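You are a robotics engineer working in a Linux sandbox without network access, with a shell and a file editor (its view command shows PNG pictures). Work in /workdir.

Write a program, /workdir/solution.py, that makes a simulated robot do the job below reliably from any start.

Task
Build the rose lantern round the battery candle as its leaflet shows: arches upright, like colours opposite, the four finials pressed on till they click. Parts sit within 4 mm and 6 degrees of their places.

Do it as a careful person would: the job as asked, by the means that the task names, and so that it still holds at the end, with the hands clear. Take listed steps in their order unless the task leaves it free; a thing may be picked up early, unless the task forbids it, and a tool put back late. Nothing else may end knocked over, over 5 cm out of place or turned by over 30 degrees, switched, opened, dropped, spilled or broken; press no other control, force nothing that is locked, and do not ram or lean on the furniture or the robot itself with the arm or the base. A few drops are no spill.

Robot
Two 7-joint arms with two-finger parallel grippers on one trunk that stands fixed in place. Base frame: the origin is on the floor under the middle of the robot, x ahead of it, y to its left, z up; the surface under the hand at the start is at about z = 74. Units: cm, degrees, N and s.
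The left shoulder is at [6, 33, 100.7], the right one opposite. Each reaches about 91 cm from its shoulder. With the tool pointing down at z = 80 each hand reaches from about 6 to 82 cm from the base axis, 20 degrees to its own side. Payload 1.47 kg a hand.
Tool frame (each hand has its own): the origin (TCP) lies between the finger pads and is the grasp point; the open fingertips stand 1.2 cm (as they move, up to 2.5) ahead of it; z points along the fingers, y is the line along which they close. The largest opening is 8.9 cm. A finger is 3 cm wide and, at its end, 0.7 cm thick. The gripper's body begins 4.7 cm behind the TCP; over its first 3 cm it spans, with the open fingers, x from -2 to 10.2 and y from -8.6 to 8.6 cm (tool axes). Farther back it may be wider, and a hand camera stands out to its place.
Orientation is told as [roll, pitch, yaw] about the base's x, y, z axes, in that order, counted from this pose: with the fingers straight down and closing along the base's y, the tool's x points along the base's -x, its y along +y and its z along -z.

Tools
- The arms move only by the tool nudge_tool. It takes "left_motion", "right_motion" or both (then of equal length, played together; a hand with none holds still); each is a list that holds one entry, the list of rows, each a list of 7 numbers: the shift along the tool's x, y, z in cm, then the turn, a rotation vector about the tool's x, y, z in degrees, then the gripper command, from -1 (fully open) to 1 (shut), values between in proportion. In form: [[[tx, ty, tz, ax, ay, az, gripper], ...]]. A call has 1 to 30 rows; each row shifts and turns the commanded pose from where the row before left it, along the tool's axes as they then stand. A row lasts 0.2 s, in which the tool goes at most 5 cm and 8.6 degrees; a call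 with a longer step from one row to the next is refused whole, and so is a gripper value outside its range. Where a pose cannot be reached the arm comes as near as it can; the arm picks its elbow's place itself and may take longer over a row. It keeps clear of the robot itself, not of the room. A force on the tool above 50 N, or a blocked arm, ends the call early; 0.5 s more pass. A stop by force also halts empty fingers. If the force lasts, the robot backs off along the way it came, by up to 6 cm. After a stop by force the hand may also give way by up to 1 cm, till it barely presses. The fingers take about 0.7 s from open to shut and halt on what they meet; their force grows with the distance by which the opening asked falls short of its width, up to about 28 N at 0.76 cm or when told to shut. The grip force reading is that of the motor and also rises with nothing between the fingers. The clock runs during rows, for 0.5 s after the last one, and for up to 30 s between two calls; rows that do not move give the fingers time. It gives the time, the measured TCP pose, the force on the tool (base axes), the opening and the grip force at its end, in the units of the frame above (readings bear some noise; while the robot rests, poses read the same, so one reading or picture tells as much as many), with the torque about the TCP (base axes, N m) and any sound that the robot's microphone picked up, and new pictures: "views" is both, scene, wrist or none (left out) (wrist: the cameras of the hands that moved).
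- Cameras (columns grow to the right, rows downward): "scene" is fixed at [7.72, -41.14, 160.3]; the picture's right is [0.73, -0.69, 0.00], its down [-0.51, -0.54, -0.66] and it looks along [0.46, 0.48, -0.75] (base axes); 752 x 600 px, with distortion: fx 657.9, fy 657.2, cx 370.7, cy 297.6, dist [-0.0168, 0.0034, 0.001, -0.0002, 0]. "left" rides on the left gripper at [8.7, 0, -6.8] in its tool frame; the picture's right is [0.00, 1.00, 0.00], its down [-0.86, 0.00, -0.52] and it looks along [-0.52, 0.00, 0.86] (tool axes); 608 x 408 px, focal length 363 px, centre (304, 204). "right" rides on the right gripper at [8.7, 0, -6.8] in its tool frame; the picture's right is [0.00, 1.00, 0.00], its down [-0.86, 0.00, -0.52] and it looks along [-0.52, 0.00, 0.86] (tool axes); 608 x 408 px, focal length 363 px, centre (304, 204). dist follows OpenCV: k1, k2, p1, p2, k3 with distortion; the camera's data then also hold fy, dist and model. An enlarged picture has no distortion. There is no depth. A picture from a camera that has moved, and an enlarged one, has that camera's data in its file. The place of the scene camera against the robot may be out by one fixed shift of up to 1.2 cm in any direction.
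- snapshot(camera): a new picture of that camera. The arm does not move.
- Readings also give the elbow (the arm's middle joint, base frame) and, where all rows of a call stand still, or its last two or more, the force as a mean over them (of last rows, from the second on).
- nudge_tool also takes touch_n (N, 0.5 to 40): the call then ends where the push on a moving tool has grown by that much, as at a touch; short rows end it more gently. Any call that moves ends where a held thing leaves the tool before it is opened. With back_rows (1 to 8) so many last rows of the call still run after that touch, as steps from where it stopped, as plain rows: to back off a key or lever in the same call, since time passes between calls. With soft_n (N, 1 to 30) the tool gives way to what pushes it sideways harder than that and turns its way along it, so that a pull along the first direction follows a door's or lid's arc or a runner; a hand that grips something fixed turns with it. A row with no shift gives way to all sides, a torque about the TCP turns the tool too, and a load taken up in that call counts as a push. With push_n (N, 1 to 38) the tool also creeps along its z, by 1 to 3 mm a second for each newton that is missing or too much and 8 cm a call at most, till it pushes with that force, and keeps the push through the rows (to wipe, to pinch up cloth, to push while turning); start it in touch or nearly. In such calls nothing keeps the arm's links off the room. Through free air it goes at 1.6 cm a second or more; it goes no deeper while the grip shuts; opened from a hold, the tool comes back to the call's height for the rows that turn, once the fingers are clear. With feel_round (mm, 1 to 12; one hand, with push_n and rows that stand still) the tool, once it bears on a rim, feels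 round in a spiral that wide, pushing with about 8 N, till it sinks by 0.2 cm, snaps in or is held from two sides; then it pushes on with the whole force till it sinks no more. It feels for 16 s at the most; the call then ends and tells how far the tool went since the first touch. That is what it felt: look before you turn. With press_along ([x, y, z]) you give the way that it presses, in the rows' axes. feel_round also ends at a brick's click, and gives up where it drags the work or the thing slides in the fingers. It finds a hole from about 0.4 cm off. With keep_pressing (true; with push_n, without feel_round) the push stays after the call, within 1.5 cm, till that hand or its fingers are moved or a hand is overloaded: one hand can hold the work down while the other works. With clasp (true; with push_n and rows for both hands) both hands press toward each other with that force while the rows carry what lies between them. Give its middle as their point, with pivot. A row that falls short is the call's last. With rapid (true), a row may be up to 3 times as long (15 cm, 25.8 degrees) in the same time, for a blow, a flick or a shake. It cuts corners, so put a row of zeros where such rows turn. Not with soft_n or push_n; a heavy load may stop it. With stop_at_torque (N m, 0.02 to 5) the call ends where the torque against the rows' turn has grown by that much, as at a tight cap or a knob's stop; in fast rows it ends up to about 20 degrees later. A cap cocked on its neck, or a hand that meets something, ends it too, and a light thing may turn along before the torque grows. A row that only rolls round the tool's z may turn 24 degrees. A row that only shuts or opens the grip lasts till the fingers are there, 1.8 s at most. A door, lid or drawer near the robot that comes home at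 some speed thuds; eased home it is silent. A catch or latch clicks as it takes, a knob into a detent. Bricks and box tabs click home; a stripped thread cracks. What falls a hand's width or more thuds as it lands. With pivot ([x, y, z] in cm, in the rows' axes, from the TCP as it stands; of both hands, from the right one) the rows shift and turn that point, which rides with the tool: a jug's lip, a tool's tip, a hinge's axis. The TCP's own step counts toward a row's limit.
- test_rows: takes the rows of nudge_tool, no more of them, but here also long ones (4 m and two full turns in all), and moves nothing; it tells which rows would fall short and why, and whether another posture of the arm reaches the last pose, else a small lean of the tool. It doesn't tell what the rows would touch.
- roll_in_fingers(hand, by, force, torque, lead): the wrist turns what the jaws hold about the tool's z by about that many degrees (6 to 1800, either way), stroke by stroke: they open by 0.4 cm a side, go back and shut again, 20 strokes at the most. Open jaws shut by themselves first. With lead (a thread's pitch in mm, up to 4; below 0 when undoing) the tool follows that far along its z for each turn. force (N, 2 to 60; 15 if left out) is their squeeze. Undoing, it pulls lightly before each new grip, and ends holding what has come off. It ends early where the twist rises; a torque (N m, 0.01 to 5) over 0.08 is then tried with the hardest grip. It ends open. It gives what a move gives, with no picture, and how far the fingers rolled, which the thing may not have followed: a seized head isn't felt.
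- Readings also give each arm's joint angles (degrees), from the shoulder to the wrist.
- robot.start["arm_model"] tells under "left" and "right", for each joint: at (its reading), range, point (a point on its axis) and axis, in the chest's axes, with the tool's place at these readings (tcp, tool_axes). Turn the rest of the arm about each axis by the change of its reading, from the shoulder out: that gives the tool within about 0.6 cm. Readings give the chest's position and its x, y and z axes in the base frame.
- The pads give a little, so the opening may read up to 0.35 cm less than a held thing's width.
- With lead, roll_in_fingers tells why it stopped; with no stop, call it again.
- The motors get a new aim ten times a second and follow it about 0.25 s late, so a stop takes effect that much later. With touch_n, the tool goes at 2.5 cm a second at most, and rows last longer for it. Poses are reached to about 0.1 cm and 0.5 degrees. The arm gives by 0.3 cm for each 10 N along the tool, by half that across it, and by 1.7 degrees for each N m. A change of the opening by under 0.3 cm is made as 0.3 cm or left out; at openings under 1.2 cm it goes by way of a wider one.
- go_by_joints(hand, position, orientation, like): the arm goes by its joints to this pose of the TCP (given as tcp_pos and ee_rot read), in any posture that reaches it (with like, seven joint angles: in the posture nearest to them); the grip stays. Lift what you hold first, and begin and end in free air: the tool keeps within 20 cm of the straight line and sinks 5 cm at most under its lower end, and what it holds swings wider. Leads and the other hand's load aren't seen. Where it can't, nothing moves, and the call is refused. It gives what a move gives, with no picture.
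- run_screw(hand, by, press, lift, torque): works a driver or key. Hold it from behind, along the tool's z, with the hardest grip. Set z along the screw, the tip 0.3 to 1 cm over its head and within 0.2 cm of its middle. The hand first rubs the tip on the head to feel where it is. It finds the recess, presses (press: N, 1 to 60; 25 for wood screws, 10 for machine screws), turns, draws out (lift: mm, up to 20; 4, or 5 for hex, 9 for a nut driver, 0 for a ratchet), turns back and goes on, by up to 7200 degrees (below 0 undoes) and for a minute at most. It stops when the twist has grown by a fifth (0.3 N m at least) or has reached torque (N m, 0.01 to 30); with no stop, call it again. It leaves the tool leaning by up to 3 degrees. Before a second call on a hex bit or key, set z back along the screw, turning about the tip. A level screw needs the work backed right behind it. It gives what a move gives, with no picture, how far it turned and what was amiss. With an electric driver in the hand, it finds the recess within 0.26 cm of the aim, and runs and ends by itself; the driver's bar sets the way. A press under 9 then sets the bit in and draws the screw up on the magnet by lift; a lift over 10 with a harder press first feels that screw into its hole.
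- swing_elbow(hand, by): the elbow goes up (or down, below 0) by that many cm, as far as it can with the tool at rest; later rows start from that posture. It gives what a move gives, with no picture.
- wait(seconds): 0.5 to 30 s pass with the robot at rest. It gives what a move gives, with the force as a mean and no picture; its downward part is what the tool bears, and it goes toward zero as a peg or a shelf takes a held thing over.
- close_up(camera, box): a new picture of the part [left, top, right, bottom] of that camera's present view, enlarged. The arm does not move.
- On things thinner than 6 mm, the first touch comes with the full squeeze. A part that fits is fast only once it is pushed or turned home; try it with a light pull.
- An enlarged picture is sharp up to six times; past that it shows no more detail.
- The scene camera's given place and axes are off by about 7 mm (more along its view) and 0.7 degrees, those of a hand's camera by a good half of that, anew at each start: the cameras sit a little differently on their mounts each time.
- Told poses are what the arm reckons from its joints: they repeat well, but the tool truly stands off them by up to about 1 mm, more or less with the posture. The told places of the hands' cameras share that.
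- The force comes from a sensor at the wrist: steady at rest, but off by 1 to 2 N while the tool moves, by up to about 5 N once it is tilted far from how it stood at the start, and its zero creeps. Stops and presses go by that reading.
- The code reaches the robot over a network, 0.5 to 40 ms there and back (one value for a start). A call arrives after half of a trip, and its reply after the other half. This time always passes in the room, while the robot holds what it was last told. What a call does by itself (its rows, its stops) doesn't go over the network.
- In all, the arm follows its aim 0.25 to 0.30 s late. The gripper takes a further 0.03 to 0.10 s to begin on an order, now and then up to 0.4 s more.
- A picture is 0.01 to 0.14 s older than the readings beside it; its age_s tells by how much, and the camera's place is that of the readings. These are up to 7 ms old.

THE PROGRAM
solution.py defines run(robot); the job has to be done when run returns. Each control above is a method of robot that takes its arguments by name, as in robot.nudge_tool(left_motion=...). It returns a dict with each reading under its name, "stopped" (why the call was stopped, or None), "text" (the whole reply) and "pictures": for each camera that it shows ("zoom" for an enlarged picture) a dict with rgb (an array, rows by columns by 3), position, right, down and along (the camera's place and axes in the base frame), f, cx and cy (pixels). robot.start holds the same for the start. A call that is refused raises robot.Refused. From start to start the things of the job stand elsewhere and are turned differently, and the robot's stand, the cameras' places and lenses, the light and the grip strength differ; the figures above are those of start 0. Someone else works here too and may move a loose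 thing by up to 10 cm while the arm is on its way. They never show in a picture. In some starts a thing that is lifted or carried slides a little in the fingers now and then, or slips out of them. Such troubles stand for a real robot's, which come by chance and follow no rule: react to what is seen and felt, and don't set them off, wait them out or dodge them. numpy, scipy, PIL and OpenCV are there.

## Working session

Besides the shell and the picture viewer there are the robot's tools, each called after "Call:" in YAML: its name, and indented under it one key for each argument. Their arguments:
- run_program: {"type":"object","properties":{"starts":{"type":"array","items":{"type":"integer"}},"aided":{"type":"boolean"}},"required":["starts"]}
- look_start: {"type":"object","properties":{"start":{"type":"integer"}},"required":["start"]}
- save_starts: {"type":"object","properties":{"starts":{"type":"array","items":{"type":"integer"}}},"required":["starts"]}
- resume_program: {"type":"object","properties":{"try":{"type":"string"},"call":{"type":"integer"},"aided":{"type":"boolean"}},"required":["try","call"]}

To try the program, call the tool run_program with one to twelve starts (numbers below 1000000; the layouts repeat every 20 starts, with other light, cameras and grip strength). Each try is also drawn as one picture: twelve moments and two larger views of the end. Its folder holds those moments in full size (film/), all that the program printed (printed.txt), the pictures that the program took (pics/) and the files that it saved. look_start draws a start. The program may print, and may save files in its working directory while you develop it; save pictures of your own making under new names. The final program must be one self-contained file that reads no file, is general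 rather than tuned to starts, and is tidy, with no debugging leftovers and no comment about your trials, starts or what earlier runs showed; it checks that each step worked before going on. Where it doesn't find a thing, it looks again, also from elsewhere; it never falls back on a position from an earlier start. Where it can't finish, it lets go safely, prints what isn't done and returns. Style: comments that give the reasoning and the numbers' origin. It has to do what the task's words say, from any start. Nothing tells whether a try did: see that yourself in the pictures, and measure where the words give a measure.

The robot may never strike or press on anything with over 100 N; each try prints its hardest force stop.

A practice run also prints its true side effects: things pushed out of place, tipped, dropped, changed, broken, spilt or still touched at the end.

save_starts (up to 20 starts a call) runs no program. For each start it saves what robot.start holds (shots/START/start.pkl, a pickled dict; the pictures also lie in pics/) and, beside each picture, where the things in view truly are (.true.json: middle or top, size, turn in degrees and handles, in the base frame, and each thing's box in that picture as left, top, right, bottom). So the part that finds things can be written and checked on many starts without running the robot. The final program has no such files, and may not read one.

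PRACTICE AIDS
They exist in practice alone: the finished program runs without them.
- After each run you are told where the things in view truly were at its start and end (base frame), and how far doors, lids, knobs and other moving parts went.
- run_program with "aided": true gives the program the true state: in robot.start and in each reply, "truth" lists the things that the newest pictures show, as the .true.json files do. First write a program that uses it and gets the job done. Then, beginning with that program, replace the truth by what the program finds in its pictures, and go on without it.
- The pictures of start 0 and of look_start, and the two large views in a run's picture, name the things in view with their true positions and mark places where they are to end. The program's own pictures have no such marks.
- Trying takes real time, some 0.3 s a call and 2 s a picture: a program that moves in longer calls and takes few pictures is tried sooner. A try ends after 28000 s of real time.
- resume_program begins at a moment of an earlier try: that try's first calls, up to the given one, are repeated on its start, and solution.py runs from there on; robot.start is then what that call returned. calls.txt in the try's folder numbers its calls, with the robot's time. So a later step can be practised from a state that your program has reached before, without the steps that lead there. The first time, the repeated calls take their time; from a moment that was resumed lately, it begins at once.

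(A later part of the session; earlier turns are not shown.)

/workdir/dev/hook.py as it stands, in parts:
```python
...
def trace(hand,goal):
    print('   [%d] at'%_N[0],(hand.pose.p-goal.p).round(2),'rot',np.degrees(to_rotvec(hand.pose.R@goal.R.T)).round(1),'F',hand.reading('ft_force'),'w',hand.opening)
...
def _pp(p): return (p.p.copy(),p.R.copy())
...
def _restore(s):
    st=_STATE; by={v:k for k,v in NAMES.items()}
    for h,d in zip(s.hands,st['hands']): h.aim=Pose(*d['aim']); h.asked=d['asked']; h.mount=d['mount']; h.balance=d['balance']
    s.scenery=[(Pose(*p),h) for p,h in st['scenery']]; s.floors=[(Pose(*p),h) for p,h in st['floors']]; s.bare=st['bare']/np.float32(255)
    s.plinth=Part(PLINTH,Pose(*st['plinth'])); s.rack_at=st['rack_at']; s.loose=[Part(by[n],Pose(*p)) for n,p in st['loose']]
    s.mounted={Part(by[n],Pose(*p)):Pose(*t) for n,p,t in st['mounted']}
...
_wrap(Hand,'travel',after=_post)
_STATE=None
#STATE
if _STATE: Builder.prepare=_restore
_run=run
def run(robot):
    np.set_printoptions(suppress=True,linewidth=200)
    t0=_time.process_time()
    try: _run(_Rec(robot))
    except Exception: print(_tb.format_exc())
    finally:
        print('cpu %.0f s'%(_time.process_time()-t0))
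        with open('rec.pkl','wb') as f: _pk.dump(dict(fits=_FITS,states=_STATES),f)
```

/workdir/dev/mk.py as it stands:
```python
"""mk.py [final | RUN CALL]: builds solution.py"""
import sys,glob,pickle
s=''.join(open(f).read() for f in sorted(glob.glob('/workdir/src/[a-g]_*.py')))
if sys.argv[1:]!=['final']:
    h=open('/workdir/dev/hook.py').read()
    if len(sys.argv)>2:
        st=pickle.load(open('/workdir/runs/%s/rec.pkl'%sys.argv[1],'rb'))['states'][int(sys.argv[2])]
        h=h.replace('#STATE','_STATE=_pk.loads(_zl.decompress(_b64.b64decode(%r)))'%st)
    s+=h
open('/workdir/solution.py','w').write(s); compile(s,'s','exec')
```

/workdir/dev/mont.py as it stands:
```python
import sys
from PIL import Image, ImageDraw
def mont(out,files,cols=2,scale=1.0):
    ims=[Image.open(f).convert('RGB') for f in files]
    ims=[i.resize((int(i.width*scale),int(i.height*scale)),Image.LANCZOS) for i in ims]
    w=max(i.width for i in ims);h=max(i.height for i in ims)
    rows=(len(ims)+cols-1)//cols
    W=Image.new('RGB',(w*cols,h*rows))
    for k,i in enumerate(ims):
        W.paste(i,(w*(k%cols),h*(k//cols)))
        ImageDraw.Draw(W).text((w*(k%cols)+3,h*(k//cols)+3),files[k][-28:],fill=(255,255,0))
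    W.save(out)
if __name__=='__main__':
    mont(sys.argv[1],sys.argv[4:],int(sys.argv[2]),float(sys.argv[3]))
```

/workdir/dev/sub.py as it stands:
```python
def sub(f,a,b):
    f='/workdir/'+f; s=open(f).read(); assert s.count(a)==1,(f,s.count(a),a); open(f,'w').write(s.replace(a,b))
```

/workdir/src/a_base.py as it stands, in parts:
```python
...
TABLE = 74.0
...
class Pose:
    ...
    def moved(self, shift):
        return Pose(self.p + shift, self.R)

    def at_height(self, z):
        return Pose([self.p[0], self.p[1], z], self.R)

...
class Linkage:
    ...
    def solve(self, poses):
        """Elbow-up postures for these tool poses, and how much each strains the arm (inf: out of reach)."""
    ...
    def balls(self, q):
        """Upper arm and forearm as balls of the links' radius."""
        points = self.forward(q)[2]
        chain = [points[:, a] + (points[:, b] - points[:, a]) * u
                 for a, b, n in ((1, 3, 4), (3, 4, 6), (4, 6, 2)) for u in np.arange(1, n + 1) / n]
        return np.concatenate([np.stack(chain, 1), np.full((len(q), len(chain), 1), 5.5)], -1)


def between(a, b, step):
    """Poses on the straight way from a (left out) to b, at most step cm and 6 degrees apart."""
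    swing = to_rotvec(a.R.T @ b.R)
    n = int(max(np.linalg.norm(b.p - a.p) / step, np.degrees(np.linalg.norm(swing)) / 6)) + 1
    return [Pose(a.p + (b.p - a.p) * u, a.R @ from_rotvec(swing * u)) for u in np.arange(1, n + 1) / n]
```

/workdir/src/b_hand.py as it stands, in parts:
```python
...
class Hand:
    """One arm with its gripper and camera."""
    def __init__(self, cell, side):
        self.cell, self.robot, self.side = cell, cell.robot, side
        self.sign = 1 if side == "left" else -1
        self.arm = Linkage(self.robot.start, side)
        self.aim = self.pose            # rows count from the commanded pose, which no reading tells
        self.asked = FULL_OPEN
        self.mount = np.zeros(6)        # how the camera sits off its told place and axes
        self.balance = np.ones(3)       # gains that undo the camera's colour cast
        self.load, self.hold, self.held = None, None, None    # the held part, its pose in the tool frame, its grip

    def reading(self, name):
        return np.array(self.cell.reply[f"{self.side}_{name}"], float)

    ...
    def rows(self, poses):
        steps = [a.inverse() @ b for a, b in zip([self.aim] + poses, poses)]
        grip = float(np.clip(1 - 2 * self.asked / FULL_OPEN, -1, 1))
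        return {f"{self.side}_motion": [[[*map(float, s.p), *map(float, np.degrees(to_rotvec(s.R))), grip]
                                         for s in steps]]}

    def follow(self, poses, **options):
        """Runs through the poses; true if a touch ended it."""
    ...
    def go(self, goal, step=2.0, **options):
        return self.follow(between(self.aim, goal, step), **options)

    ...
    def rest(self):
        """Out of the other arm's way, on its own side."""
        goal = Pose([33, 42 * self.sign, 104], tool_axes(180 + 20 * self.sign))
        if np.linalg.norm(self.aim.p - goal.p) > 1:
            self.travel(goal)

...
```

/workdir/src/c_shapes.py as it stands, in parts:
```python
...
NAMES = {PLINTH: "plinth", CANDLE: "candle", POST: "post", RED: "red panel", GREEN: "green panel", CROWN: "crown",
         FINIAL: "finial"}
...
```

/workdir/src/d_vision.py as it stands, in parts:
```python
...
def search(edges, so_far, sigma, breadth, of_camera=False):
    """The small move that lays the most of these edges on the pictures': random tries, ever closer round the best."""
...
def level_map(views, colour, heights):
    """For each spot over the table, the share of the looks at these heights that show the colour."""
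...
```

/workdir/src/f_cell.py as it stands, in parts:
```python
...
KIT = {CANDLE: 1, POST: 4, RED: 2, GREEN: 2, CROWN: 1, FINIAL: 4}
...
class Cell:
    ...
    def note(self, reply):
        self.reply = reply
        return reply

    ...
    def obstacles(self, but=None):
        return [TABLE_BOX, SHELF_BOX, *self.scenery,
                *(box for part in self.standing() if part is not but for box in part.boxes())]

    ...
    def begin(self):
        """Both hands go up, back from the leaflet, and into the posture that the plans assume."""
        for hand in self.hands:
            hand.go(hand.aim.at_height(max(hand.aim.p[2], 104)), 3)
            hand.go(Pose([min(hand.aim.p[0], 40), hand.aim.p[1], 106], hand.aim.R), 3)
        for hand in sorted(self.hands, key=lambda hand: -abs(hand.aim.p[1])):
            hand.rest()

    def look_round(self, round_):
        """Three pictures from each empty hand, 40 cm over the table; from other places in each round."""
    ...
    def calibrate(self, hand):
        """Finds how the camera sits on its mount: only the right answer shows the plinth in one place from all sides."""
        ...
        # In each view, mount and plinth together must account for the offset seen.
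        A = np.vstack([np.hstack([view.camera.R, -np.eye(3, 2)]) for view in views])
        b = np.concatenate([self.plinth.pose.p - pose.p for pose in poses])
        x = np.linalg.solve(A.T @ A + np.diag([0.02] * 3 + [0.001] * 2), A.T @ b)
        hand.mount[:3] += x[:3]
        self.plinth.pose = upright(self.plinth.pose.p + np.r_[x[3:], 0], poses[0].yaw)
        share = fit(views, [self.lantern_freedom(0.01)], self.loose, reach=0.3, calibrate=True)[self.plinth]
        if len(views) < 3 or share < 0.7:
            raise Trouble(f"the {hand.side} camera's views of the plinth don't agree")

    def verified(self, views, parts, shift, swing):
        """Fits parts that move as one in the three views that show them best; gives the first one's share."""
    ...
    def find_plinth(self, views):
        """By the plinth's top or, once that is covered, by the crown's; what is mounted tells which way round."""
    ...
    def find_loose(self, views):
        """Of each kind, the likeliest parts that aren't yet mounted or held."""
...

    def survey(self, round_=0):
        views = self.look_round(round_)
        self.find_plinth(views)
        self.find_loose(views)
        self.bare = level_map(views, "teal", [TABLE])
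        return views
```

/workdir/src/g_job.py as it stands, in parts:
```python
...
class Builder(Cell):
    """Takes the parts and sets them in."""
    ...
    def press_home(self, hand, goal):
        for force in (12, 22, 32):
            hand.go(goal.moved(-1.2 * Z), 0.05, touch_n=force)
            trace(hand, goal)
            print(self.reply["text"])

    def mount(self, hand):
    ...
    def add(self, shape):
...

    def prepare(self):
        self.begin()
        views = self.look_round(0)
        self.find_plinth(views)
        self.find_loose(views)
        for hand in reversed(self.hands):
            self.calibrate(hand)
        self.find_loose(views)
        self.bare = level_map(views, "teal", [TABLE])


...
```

View /workdir/tmp/a.png

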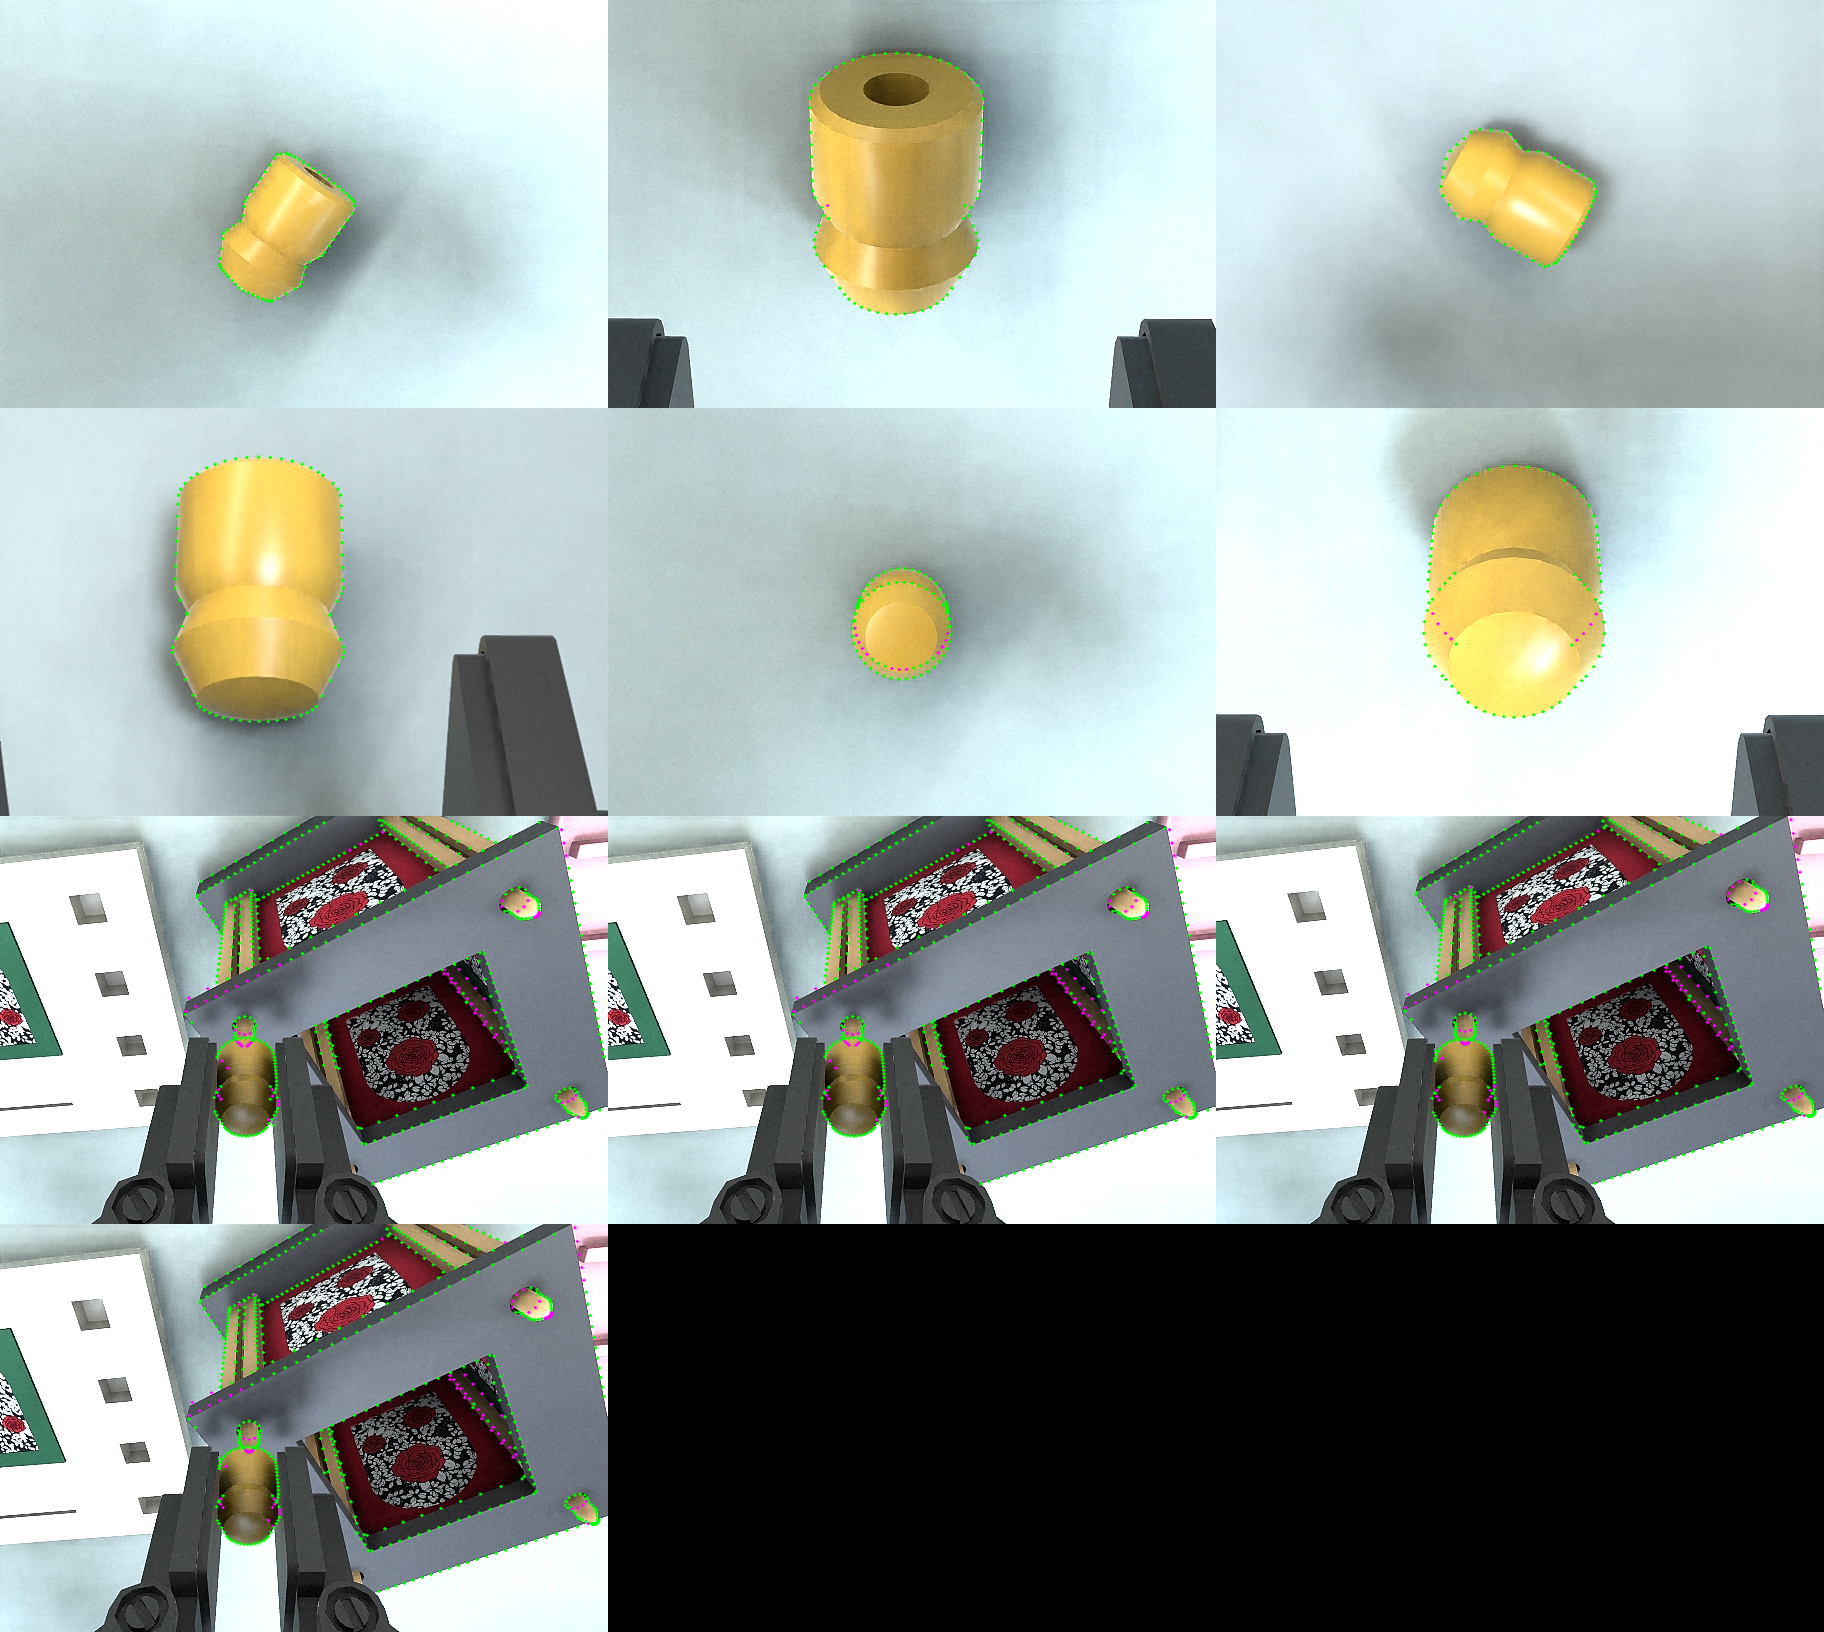

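```bash
cd /workdir && python - <<'EOF'
import sys; sys.path.insert(0,'dev')
from sub import sub
sub('src/g_job.py','''        for force in (12, 22, 32):
            hand.go(goal.moved(-1.2 * Z), 0.05, touch_n=force)
            trace(hand, goal)
            print(self.reply["text"])
''','''        """Pushes the finial straight down, harder each time, till it clicks."""
        clicked = False
        for force in (28, 33, 38):
            reply = self.note(self.robot.nudge_tool(**hand.rows([hand.aim] * 8), push_n=force,
                                                    press_along=(-hand.aim.R[2]).tolist()))
            trace(hand, goal)
            hand.aim = hand.pose
            clicked = "snap" in str(reply.get("heard")) or "click" in str(reply.get("heard"))
            if clicked:
                break
        return clicked
''')
s=open('src/g_job.py').read()
a=s.index('    def prepare(self):')
s=s[:a]+'''    def get_clear(self):
        """Takes a hand that stands among things straight up, where that is free, and then out of the way."""
        for hand in sorted(self.hands, key=lambda hand: hand.sign * hand.aim.p[1]):
            if hand.aim.p[2] < 100:
                hand.follow(between(hand.aim, hand.aim.at_height(min(hand.aim.p[2] + 12, 100)), 0.5), touch_n=15)
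        for hand in sorted(self.hands, key=lambda hand: -hand.sign * hand.aim.p[1]):
            hand.rest()

    def prepare(self, round_):
        if round_:
            self.get_clear()
        else:
            self.begin()
        views = self.look_round(round_)
        self.find_plinth(views)
        self.find_loose(views)
        for hand in self.hands:
            if not hand.calibrated:
                self.calibrate(hand)
                self.find_loose(views)
        self.bare = level_map(views, "teal", [TABLE])

    def to_do(self):
        return [shape for shape, count in KIT.items() for _ in range(count - sum(p.shape is shape for p in self.mounted))]

    def build(self):
        for round_ in range(4):
            try:
                self.prepare(round_)
                while self.to_do():
                    self.add(self.to_do()[0])
                for hand in self.hands:
                    hand.rest()
                return
            except Trouble as trouble:
                print(f"Looking again: {trouble}.")
        print("Not done:", ", ".join(NAMES[shape] for shape in self.to_do()))


def run(robot):
    Builder(robot).build()
'''
open('src/g_job.py','w').write(s)
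s=open('src/f_cell.py').read()
s=s[:s.index('\n    def survey(')]
open('src/f_cell.py','w').write(s)
sub('src/f_cell.py','''views of the plinth don't agree")
''','''views of the plinth don't agree")
        hand.calibrated = True
''')
sub('src/b_hand.py','''        self.balance =''','''        self.calibrated = False
        self.balance =''')
sub('dev/hook.py',"h.balance=d['balance']","h.balance=d['balance']; h.calibrated=True")
sub('dev/hook.py',"if _STATE: Builder.prepare=_restore","""_prep=Builder.prepare
if _STATE: Builder.prepare=lambda s,r: _prep(s,r) if r else _restore(s)""")
sub('dev/hook.py',"""        with open('rec.pkl','wb')""","""        print('\\n'.join(_SUM)); sys.stdout.flush()
        with open('rec.pkl','wb')""")
sub('dev/hook.py',"_N=[0]\n","""import sys
_N=[0]; _SUM=[]; _LOG=open('log.txt','w'); _print=print
def print(*a):
    _print(*a,file=_LOG); _LOG.flush(); t=' '.join(map(str,a))
    if t.startswith(('Looking','Not done','Traceback','cpu','Done')) or 'REFUSED' in t: _print('[%d] %s'%(_N[0],t[-900:]))
""")
sub('dev/hook.py',"""        print('\\n'.join(_SUM)); sys.stdout.flush()\n""","")
EOF
python dev/mk.py
```

```text
(no output)
```

Call:
run_program:
  starts: [0,1,2]

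```text
start 0: the program ran to its end; ended at 565 s after 324 calls; force stops 0; side effects: none; picture: runs/021_start0/film.png
truly, at the start (base frame, cm): lantern plinth middle [50.5, -1.0, 75.2], turned -173.0 degrees; grooved post middle [50.0, 12.0, 81.3], turned -90.0 degrees; red window panel middle [50.2, 22.0, 79.5], turned -90.0 degrees; grooved post middle [55.0, 12.0, 81.3], turned -90.0 degrees; green window panel middle [55.2, 22.0, 79.5], turned -90.0 degrees; grooved post middle [60.0, 12.0, 81.3], turned -90.0 degrees; red window panel middle [60.2, 22.0, 79.5], turned -90.0 degrees; grooved post middle [65.0, 12.0, 81.3], turned -90.0 degrees; green window panel middle [65.2, 22.0, 79.5], turned -90.0 degrees; lantern crown middle [62.0, -21.8, 75.6], turned -90.0 degrees; battery candle middle [60.2, -33.3, 76.3], turned -43.0 degrees; finial middle [41.1, -23.7, 74.8], turned 119.0 degrees; finial middle [52.5, -22.8, 75.2], turned 160.0 degrees; finial middle [53.7, -31.9, 75.2], turned 35.0 degrees; finial middle [48.9, -30.6, 75.2], turned 65.0 degrees; lantern parts tray middle [58.0, -25.3, 74.6], turned -90.0 degrees
truly, at the end (base frame, cm): lantern plinth middle [50.6, -1.0, 75.2], turned -173.0 degrees; grooved post middle [54.5, 4.0, 81.5], turned -83.0 degrees; red window panel middle [50.1, 3.5, 81.3], turned 7.0 degrees; grooved post middle [55.6, -4.9, 81.5], turned -83.0 degrees; green window panel middle [46.1, -1.6, 81.3], turned -83.0 degrees; grooved post middle [45.5, 2.9, 81.5], turned -173.0 degrees; red window panel middle [51.2, -5.4, 81.3], turned 7.0 degrees; grooved post middle [46.7, -6.0, 81.5], turned -173.0 degrees; green window panel middle [55.1, -0.5, 81.3], turned -83.0 degrees; lantern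 crown middle [50.6, -1.0, 86.8], turned -83.0 degrees; finial middle [39.8, -17.2, 74.8], turned -60.0 degrees; finial middle [52.6, -22.6, 75.2], turned 71.0 degrees; finial middle [49.1, -30.5, 75.2], turned 18.0 degrees; lantern parts tray middle [58.0, -25.3, 74.6], turned -90.0 degrees; folded cream t-shirt middle [55.5, -50.4, 77.1], turned -89.0 degrees; panel rack middle [58.2, 18.1, 75.0], turned -92.0 degrees
[257]    [257] REFUSED go_by_joints it found no way there; nothing moved
[257] Looking again: the left arm refuses its way: it found no way there; nothing moved.
[280]    [280] REFUSED go_by_joints it found no way there; nothing moved
[280] Looking again: the left arm refuses its way: it found no way there; nothing moved.
[302]    [302] REFUSED go_by_joints it found no way there; nothing moved
[302] Looking again: the left arm refuses its way: it found no way there; nothing moved.
[324]    [324] REFUSED go_by_joints it found no way there; nothing moved
[324] Looking again: the left arm refuses its way: it found no way there; nothing moved.
[324] Not done: finial, finial, finial, finial
[324] cpu 63 s

start 1: the program ran to its end; ended at 559 s after 331 calls; force stops 0; side effects: none; picture: runs/021_start1/film.png
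truly, at the start (base frame, cm): lantern plinth middle [56.1, -1.5, 75.2], turned 174.0 degrees; grooved post middle [50.0, 12.0, 81.3], turned -90.0 degrees; red window panel middle [50.2, 22.0, 79.5], turned -90.0 degrees; grooved post middle [55.0, 12.0, 81.3], turned -90.0 degrees; green window panel middle [55.2, 22.0, 79.5], turned -90.0 degrees; grooved post middle [60.0, 12.0, 81.3], turned -90.0 degrees; red window panel middle [60.2, 22.0, 79.5], turned -90.0 degrees; grooved post middle [65.0, 12.0, 81.3], turned -90.0 degrees; green window panel middle [65.2, 22.0, 79.5], turned -90.0 degrees; lantern crown middle [62.0, -21.8, 75.6], turned -90.0 degrees; battery candle middle [48.3, -34.0, 76.3], turned 150.0 degrees; finial middle [37.8, -17.3, 74.8], turned 144.0 degrees; finial middle [53.3, -22.8, 75.2], turned 69.0 degrees; finial middle [54.4, -31.0, 75.2], turned -90.0 degrees; finial middle [68.5, -34.0, 75.2], turned 157.0 degrees; panel rack middle [57.5, 18.0, 75.0], turned -90.0 degrees
truly, at the end (base frame, cm): lantern plinth middle [56.2, -1.5, 75.2], turned 174.0 degrees; red window panel middle [56.7, 3.0, 81.3], turned -6.0 degrees; grooved post middle [61.1, 2.5, 81.5], turned -96.0 degrees; grooved post middle [52.1, 3.5, 81.5], turned -96.0 degrees; red window panel middle [55.7, -6.0, 81.3], turned -7.0 degrees; grooved post middle [60.2, -6.4, 81.5], turned -96.0 degrees; lantern crown middle [56.2, -1.5, 86.8], turned -96.0 degrees; finial middle [36.2, -28.6, 74.8], turned 90.0 degrees; finial middle [53.5, -22.3, 75.2], turned 158.0 degrees; finial middle [54.4, -30.6, 75.2], turned -170.0 degrees; finial middle [68.8, -33.9, 75.2], turned -70.0 degrees; lantern parts tray middle [58.3, -24.9, 74.6], turned -90.0 degrees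; folded cream t-shirt middle [55.5, -50.4, 77.1], turned -89.0 degrees; folded cream t-shirt middle [56.5, -50.0, 75.0], turned -91.0 degrees
[258]    [258] REFUSED go_by_joints it found no way there; nothing moved
[258] Looking again: the left arm refuses its way: it found no way there; nothing moved.
[283]    [283] REFUSED go_by_joints it found no way there; nothing moved
[283] Looking again: the left arm refuses its way: it found no way there; nothing moved.
[307]    [307] REFUSED go_by_joints it found no way there; nothing moved
[307] Looking again: the left arm refuses its way: it found no way there; nothing moved.
[331]    [331] REFUSED go_by_joints it found no way there; nothing moved
[331] Looking again: the left arm refuses its way: it found no way there; nothing moved.
[331] Not done: finial, finial, finial, finial
[331] cpu 64 s

start 2: the program ran to its end; ended at 136 s after 84 calls; force stops 0; side effects: none; picture: runs/021_start2/film.png
truly, at the start (base frame, cm): lantern plinth middle [51.2, -7.8, 75.2], turned -28.0 degrees; grooved post middle [50.0, 7.0, 81.3], turned -90.0 degrees; red window panel middle [50.2, 17.0, 79.5], turned -90.0 degrees; grooved post middle [55.0, 7.0, 81.3], turned -90.0 degrees; green window panel middle [55.2, 17.0, 79.5], turned -90.0 degrees; grooved post middle [60.0, 7.0, 81.3], turned -90.0 degrees; red window panel middle [60.2, 17.0, 79.5], turned -90.0 degrees; grooved post middle [65.0, 7.0, 81.3], turned -90.0 degrees; green window panel middle [65.2, 17.0, 79.5], turned -90.0 degrees; lantern crown middle [62.0, -26.8, 75.6], turned -90.0 degrees; battery candle middle [59.3, -38.7, 76.3], turned -112.0 degrees; finial middle [48.0, -21.9, 75.2], turned 21.0 degrees; finial middle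 [54.7, -40.2, 75.2], turned 65.0 degrees; finial middle [66.7, -39.2, 75.2], turned 104.0 degrees; finial middle [47.5, -32.1, 75.2], turned 6.0 degrees; lantern parts tray middle [58.0, -30.3, 74.6], turned -90.0 degrees
truly, at the end (base frame, cm): lantern plinth middle [51.2, -7.8, 75.2], turned -28.0 degrees; grooved post middle [50.0, 7.0, 81.3], turned -90.0 degrees; red window panel middle [50.2, 17.0, 79.5], turned -90.0 degrees; grooved post middle [55.0, 7.0, 81.3], turned -90.0 degrees; green window panel middle [55.2, 17.0, 79.5], turned -90.0 degrees; grooved post middle [60.0, 7.0, 81.3], turned -90.0 degrees; red window panel middle [60.2, 17.0, 79.5], turned -90.0 degrees; grooved post middle [65.0, 7.0, 81.3], turned -90.0 degrees; green window panel middle [65.2, 17.0, 79.5], turned -90.0 degrees; lantern crown middle [62.0, -26.8, 75.6], turned -90.0 degrees; finial middle [48.0, -21.9, 75.2], turned 21.0 degrees; finial middle [66.7, -39.2, 75.2], turned 104.0 degrees; finial middle [47.5, -32.1, 75.2], turned 6.0 degrees; lantern parts tray middle [58.0, -30.3, 74.6], turned -90.0 degrees; panel rack middle [57.5, 13.0, 75.0], turned -90.0 degrees; lantern leaflet middle [85.4, -7.3, 87.3], turned -92.0 degrees
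[24] Looking again: the left hand has no free way.
[44] Looking again: the left hand has no free way.
[64] Looking again: the left hand has no free way.
[84] Looking again: the left hand has no free way.
[84] Not done: candle, post, post, post, post, red panel, red panel, green panel, green panel, crown, finial, finial, finial, finial
[84] cpu 24 s
```

```bash
cd /workdir && cat > dev/lg.py <<'EOF'
"""lg.py RUN [from [to]]: compact log"""
import sys,glob,re
f=glob.glob('/workdir/runs/%s/log.txt'%sys.argv[1])[0]; a=int(sys.argv[2]) if len(sys.argv)>2 else 0; b=int(sys.argv[3]) if len(sys.argv)>3 else 1e9; n=0
for l in open(f):
    m=re.search(r'\[(\d+)\]',l[:12]); n=int(m[1]) if m else n
    if a<=n<=b and 'TOUCH' not in l:
        l=re.sub(r' +',' ',l.strip()).replace('[ ','[').replace(' ]',']').replace('-0. ','0 ').replace('-0.]','0]').replace('0. ','0 ').replace('0.]','0]')
        l=re.sub(r'(?<![\d])0\.(\d)',r'.\1',l); print(l[:230])
EOF
python dev/lg.py 021_start0 45 258; python dev/lg.py 021_start2 0 25
```

```text
[48] fit plinth 99 [0 0 0] [0 0 0]
mount right [.11 -.08 -.37] [.12 .01 -.04] [50.54 -1.13 76.4]
[48] found plinth(50.5,-1.1,76.4|7) post(55.1,12.0,74.6|0) post(65.1,12.0,74.5|0) post(50.0,12.0,74.6|0) post(60.1,11.9,74.5|0) red panel(60.1,22.0,74.5|-269) red panel(50.0,22.1,74.4|-269) green panel(65.2,22.0,74.6|89) green pan
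== [48] t=75.0 add candle
pick right candle(60.2,-33.4,74.3|0) tool yaw -269 tilt 0
[51] fit candle 81 [-.04 .04 -.03] [0 .1 0]
[57] fit plinth 97 [.03 .03 -.01] [0 -.1 0] | candle 61 [-.13 0 -.04] [-.1 -.2 0]
[57] fit plinth 97 [-.02 0 .01] [0 -.1 0] | candle 65 [-.28 0 .01] [-.2 -.8 0]
[58] at [.01 .03 .99] rot [-.2 .1 .2] F [0 -.1 .2] w 3.72
[61] at [.01 .02 0] rot [.1 -.2 .2] F [-.1 0 .6] w 3.72
[64] fit plinth 97 [-.04 -.04 .05] [0 0 0] | candle 56 [-.06 .02 -.21] [-.1 .1 0]
mounted candle share .57 [-.12 .01 -.26] [-.1 .1 0]
== [64] t=104.3 add post
pick left post(65.1,12.0,74.5|0) tool yaw -180 tilt 0
[68] fit post 96 [-.01 -.02 -.01] [0 0 0]
[74] fit plinth 96/92 [.17 .07 -.04] [0 .1 -.3] | post 85 [-.01 -.01 -.02] [.3 -.1 -.1]
[75] at [-.03 -.03 2.08] rot [.1 .1 .1] F [.2 -.1 0] w 1.61
[78] at [0 0 .06] rot [.1 .1 .1] F [.1 .2 1.1] w 1.61
[81] fit plinth 82/84 [.05 0 -.05] [.1 .1 0] | post 96 [-.04 -.01 .02] [-.1 .1 0]
mounted post share .97 [-.04 .04 .07] [-.2 .1 0]
== [81] t=133.5 add post
pick right post(55.1,12.0,74.6|0) tool yaw -179 tilt 0
[85] fit post 95 [.04 .06 -.01] [0 0 .1]
[91] fit plinth 91/30/25 [-.21 -.03 -.01] [0 -.1 .2] | post 88 [-.02 .03 0] [.1 -.1 0]
[92] at [-.01 .01 2.07] rot [-.2 0 -.2] F [0 0 .1] w 1.61
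[95] at [-.02 0 .02] rot [.2 -.2 .2] F [-.4 .2 1.5] w 1.61
[98] fit plinth 96/25/87 [-.02 -.07 0] [0 -.1 0] | post 97 [-.04 .05 -.01] [0 .2 .2]
mounted post share .97 [-.06 -.02 -.02] [0 .1 .2]
== [98] t=162.2 add post
pick left post(60.1,11.9,74.5|0) tool yaw -180 tilt 0
[101] fit post 93 [0 -.08 0] [0 0 .2]
[107] fit plinth 94/94/78/66 [.12 .06 .02] [0 -.1 -.2] | post 82 [.01 0 .01] [.1 0 0]
[107] fit plinth 94/94/78/66 [.12 .05 .02] [0 -.1 -.2] | post 85 [-.06 -.01 .08] [.1 .3 0]
[108] at [.05 .01 2.14] rot [-.2 0 .3] F [.3 0 .3] w 1.61
[109] at [.03 .03 1.41] rot [-.1 .1 -.2] F [.3 .1 .4] w 1.61
[113] fit plinth 97/94/94/93 [0 .03 -.01] [0 -.1 .1] | post 86 [.04 0 -.02] [.1 -.3 0]
[114] at [-.01 0 2.13] rot [.1 0 .2] F [.2 .1 .2] w 1.61
[117] at [.02 -.02 .05] rot [.1 0 -.1] F [-.3 .5 1.1] w 1.61
[120] fit plinth 93/94/66/63 [.06 -.02 -.01] [0 .1 0] | post 94 [-.03 -.04 -.01] [-.1 .1 0]
mounted post share .94 [-.01 .02 -.01] [-.2 .1 -.1]
== [120] t=201.2 add post
pick left post(50.0,12.0,74.6|0) tool yaw -179 tilt 0
[124] fit post 96 [-.06 -.02 -.01] [0 0 -.8]
[129] fit plinth 94/35/92/93/37 [-.05 .08 -.01] [0 0 -.1] | post 77 [0 .04 -.01] [-.1 .2 .1]
[129] fit plinth 94/35/92/93/37 [-.05 .09 0] [0 0 -.1] | post 91 [-.12 .04 .1] [.1 .7 0]
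[130] at [.07 -.03 2.14] rot [-.1 .2 -.1] F [.3 0 .1] w 1.61
[133] at [-.03 -.07 -.03] rot [.3 -.1 0] F [-.2 .3 1.3] w 1.61
[136] fit plinth 89/42/86/95/73 [-.01 -.02 -.02] [0 0 0] | post 96 [-.03 .01 0] [.1 .2 -.1]
mounted post share .97 [-.04 -.01 .02] [.1 .2 -.2]
== [136] t=229.2 add red panel
pick left red panel(50.0,22.1,74.4|-269) tool yaw -269 tilt 0
[140] fit red panel 87 [-.17 -.02 0] [.8 0 -1.3]
[148] fit plinth 92/58/90/95/94/96 [.03 0 -.01] [0 0 .1] | red panel 93 [-.15 .04 -.01] [0 -.2 0]
[149] at [0 0 10.43] rot [.2 -.1 .3] F [.1 .3 .5] w .2
[153] at [.08 -.01 .04] rot [0 -.2 .2] F [.2 .7 1.5] w .2
[156] fit plinth 94/52/96/93/92/95 [-.03 -.04 -.02] [0 .1 -.1] | red panel 81 [0 .03 0] [0 0 -.1]
mounted red panel share .82 [-.02 0 .01] [0 .1 0]
== [156] t=266.5 add red panel
pick left red panel(60.1,22.0,74.5|-269) tool yaw -269 tilt 0
[160] fit red panel 82 [.03 -.16 0] [.3 0 -1.2]
[168] fit plinth 86/73/88/93/93/94/90 [.04 .05 -.04] [-.1 0 .1] | red panel 93 [-.02 .03 -.01] [0 -.2 .1]
[169] at [.01 .02 10.51] rot [-.2 0 -.2] F [.3 0 .6] w .2
[173] at [.07 -.04 .01] rot [.3 0 .2] F [.3 .2 1.] w .2
[176] fit plinth 92/59/91/95/94/96/90 [.02 -.05 -.01] [-.1 0 0] | red panel 84 [0 .01 0] [-.1 0 .1]
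mounted red panel share .84 [.02 -.04 0] [-.2 0 .1]
== [176] t=307.1 add green panel
pick left green panel(55.1,22.0,74.5|89) tool yaw 89 tilt 0
[180] fit green panel 85 [-.03 -.49 0] [2.5 0 -1.5]
[188] fit plinth 80/91/96/90/89/89/88/87 [.01 -.02 -.04] [-.1 -.1 0] | green panel 88 [-.03 0 -.03] [.1 -.2 0]
[189] at [.05 -.01 10.5] rot [.1 .1 .2] F [.3 0 .5] w .2
[193] at [.05 -.03 .06] rot [.2 .1 -.3] F [.1 0 1.2] w .2
[196] fit plinth 92/77/88/82/77/88/86/90 [-.02 .01 -.02] [-.1 -.1 -.1] | green panel 81 [0 -.03 0] [-.3 0 -.3]
mounted green panel share .82 [-.02 -.06 .03] [-.2 -.1 -.2]
== [196] t=346.9 add green panel
pick left green panel(65.2,22.0,74.6|89) tool yaw 89 tilt 0
[200] fit green panel 67 [0 -.45 0] [-.8 0 -2.1]
[208] fit plinth 85/77/95/89/84/84/88/89/90 [.01 .04 -.05] [-.1 -.1 .1] | green panel 88 [.13 .01 -.03] [.1 -.1 0]
[209] at [-.03 -.03 10.48] rot [0 .1 .1] F [.3 0 .4] w .2
[213] at [.05 -.07 .05] rot [0 .1 .1] F [.1 0 1.4] w .2
[216] fit plinth 91/67/88/92/74/68/88/90/74 [-.01 -.02 -.01] [-.1 -.1 0] | green panel 79 [0 -.01 0] [-.1 0 -.1]
mounted green panel share .79 [.02 -.02 0] [0 -.1 -.1]
== [216] t=387.5 add crown
pick right crown(62.0,-21.9,75.2|0) tool yaw -179 tilt 0
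[221] fit crown 97 [.05 0 0] [0 .1 .1]
[229] fit plinth 78/0/75/95/85/94/91/76/77/0 [-.11 -.04 -.02] [.1 -.2 0] | crown 94 [.04 .04 -.03] [-.1 -.2 -.1]
[230] at [-.04 .01 2.28] rot [-.3 .2 .1] F [-.1 .3 .1] w 2.68
[233] at [.1 .05 .05] rot [.1 0 .1] F [-.2 .2 1.2] w 2.68
[236] fit plinth 88/3/52/93/83/94/69/0/82/7 [-.01 -.07 0] [-.1 0 .1] | crown 93 [-.03 .06 -.02] [0 0 .1]
mounted crown share .93 [-.05 0 -.02] [0 0 0]
== [236] t=420.8 add finial
[241] fit finial 94 [-.05 0 .01] [0 .1 -.9]
pick left finial(41.8,-24.9,74.9|-240) tool yaw -240 tilt 0
[244] fit finial 92 [.04 -.02 0] [0 0 .1]
[250] at [.06 -.02 -.06] rot [0 .1 .2] F [.8 .1 .7] w 1.67
[255] fit finial 94 [.01 -.01 .01] [0 0 .1]
pick left finial(41.0,-16.6,74.9|-149) tool yaw -149 tilt 60
[257] REFUSED go_by_joints it found no way there; nothing moved
[257] trouble in travel: the left arm refuses its way: it found no way there; nothing moved
Looking again: the left arm refuses its way: it found no way there; nothing moved.
[19] found plinth(51.2,-8.1,76.4|61) post(60.1,6.8,74.6|0) post(65.1,6.7,74.6|1) post(50.0,6.8,74.6|0) red panel(60.1,16.7,74.5|89) red panel(50.1,16.9,74.5|89) green panel(65.2,16.8,74.6|89) green panel(55.1,16.8,74.6|89) crown(6
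[24] trouble in travel: the left hand has no free way
Looking again: the left hand has no free way.
```

```bash
cd /workdir && python - <<'EOF'
import sys; sys.path.insert(0,'dev')
from sub import sub
sub('dev/hook.py',"_STATE=None\n","""_FAILS=[]
_trv=Hand.travel
def _travel(h,goal):
    try: return _trv(h,goal)
    except Dropped: raise
    except Trouble as e:
        print('   noway',h.side,h.aim.p.round(1),'->',goal.p.round(1),'yaw %d tilt %d'%(goal.yaw,np.degrees(np.arcsin(goal.R[2,0]))),h.reading('joint angles').round(),np.degrees(h.arm.solve([goal])[0][0]).round())
        _FAILS.append(dict(n=_N[0],side=h.side,aim=_pp(h.aim),goal=_pp(goal),reply={k:v for k,v in h.cell.reply.items() if k!='pictures'},boxes=[(_pp(p),b) for p,b in h.cell.obstacles()],balls=h.balls(),start={k:v for k,v in h.robot.start.items() if k!='pictures'}))
        raise
Hand.travel=_travel
_STATE=None
""")
sub('dev/hook.py','states=_STATES)','states=_STATES,fails=_FAILS)')
EOF
grep found runs/021_start2/log.txt | head -2; sed -n 15,26p runs/021_start2/calls.txt; python dev/lg.py 021_start1 235 260 | grep -v ' at '; python dev/mont.py tmp/a.png 3 0.8 runs/021_start2/film/0[2-4]*.png runs/021_start0/film/09*.png runs/021_start0/film/1*.png
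```

```text
   [19] found plinth(51.2,-8.1,76.4|61) post(60.1,6.8,74.6|0) post(65.1,6.7,74.6|1) post(50.0,6.8,74.6|0) red panel(60.1,16.7,74.5|89) red panel(50.1,16.9,74.5|89) green panel(65.2,16.8,74.6|89) green panel(55.1,16.8,74.6|89) crown(62.6,-26.6,74.9|0) finial(67.0,-39.0,74.4|0) finial(55.4,-40.2,74.4|0) finial(48.0,-32.5,74.4|0) finial(48.5,-21.6,74.4|0)
   [39] found plinth(51.2,-8.1,76.4|61) post(65.0,6.7,74.6|0) post(55.6,7.2,74.6|4) post(50.1,6.9,74.6|-2) post(60.0,6.8,74.6|-1) red panel(60.2,16.7,74.5|89) red panel(50.0,16.8,74.5|89) green panel(65.1,16.7,74.6|89) green panel(55.1,16.9,74.6|89) crown(62.6,-26.6,74.8|0) candle(59.9,-38.6,74.4|0) finial(67.1,-39.0,74.4|0) finial(54.9,-39.8,74.4|0) finial(48.0,-31.5,74.4|0) finial(48.6,-21.6,74.4|0)
15 19.7 s snapshot
16 21.0 s go_by_joints
17 21.1 s snapshot
18 22.3 s go_by_joints
19 22.4 s snapshot
20 28.1 s go_by_joints
21 30.6 s go_by_joints
22 30.7 s close_up
23 33.4 s go_by_joints
24 33.4 s close_up
25 39.5 s nudge_tool
26 42.3 s go_by_joints
[236] fit plinth 88/37/94/74/93/85/66/0/52/14 [0 -.03 .03] [-.1 .1 0] | crown 93 [-.04 .01 -.01] [.1 .2 -.2]
mounted crown share .93 [-.03 .02 -.04] [0 .1 -.2]
== [236] t=402.9 add finial
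[241] fit finial 94 [-.03 .02 .01] [0 .1 3.4]
pick left finial(38.7,-18.2,74.9|-216) tool yaw -216 tilt 0
[244] fit finial 92 [.01 -.04 0] [0 0 .2]
[255] fit finial 94 [0 0 .01] [0 0 .3]
pick left finial(37.4,-28.7,74.9|-179) tool yaw -179 tilt 60
[258] REFUSED go_by_joints it found no way there; nothing moved
[258] trouble in travel: the left arm refuses its way: it found no way there; nothing moved
Looking again: the left arm refuses its way: it found no way there; nothing moved.
```

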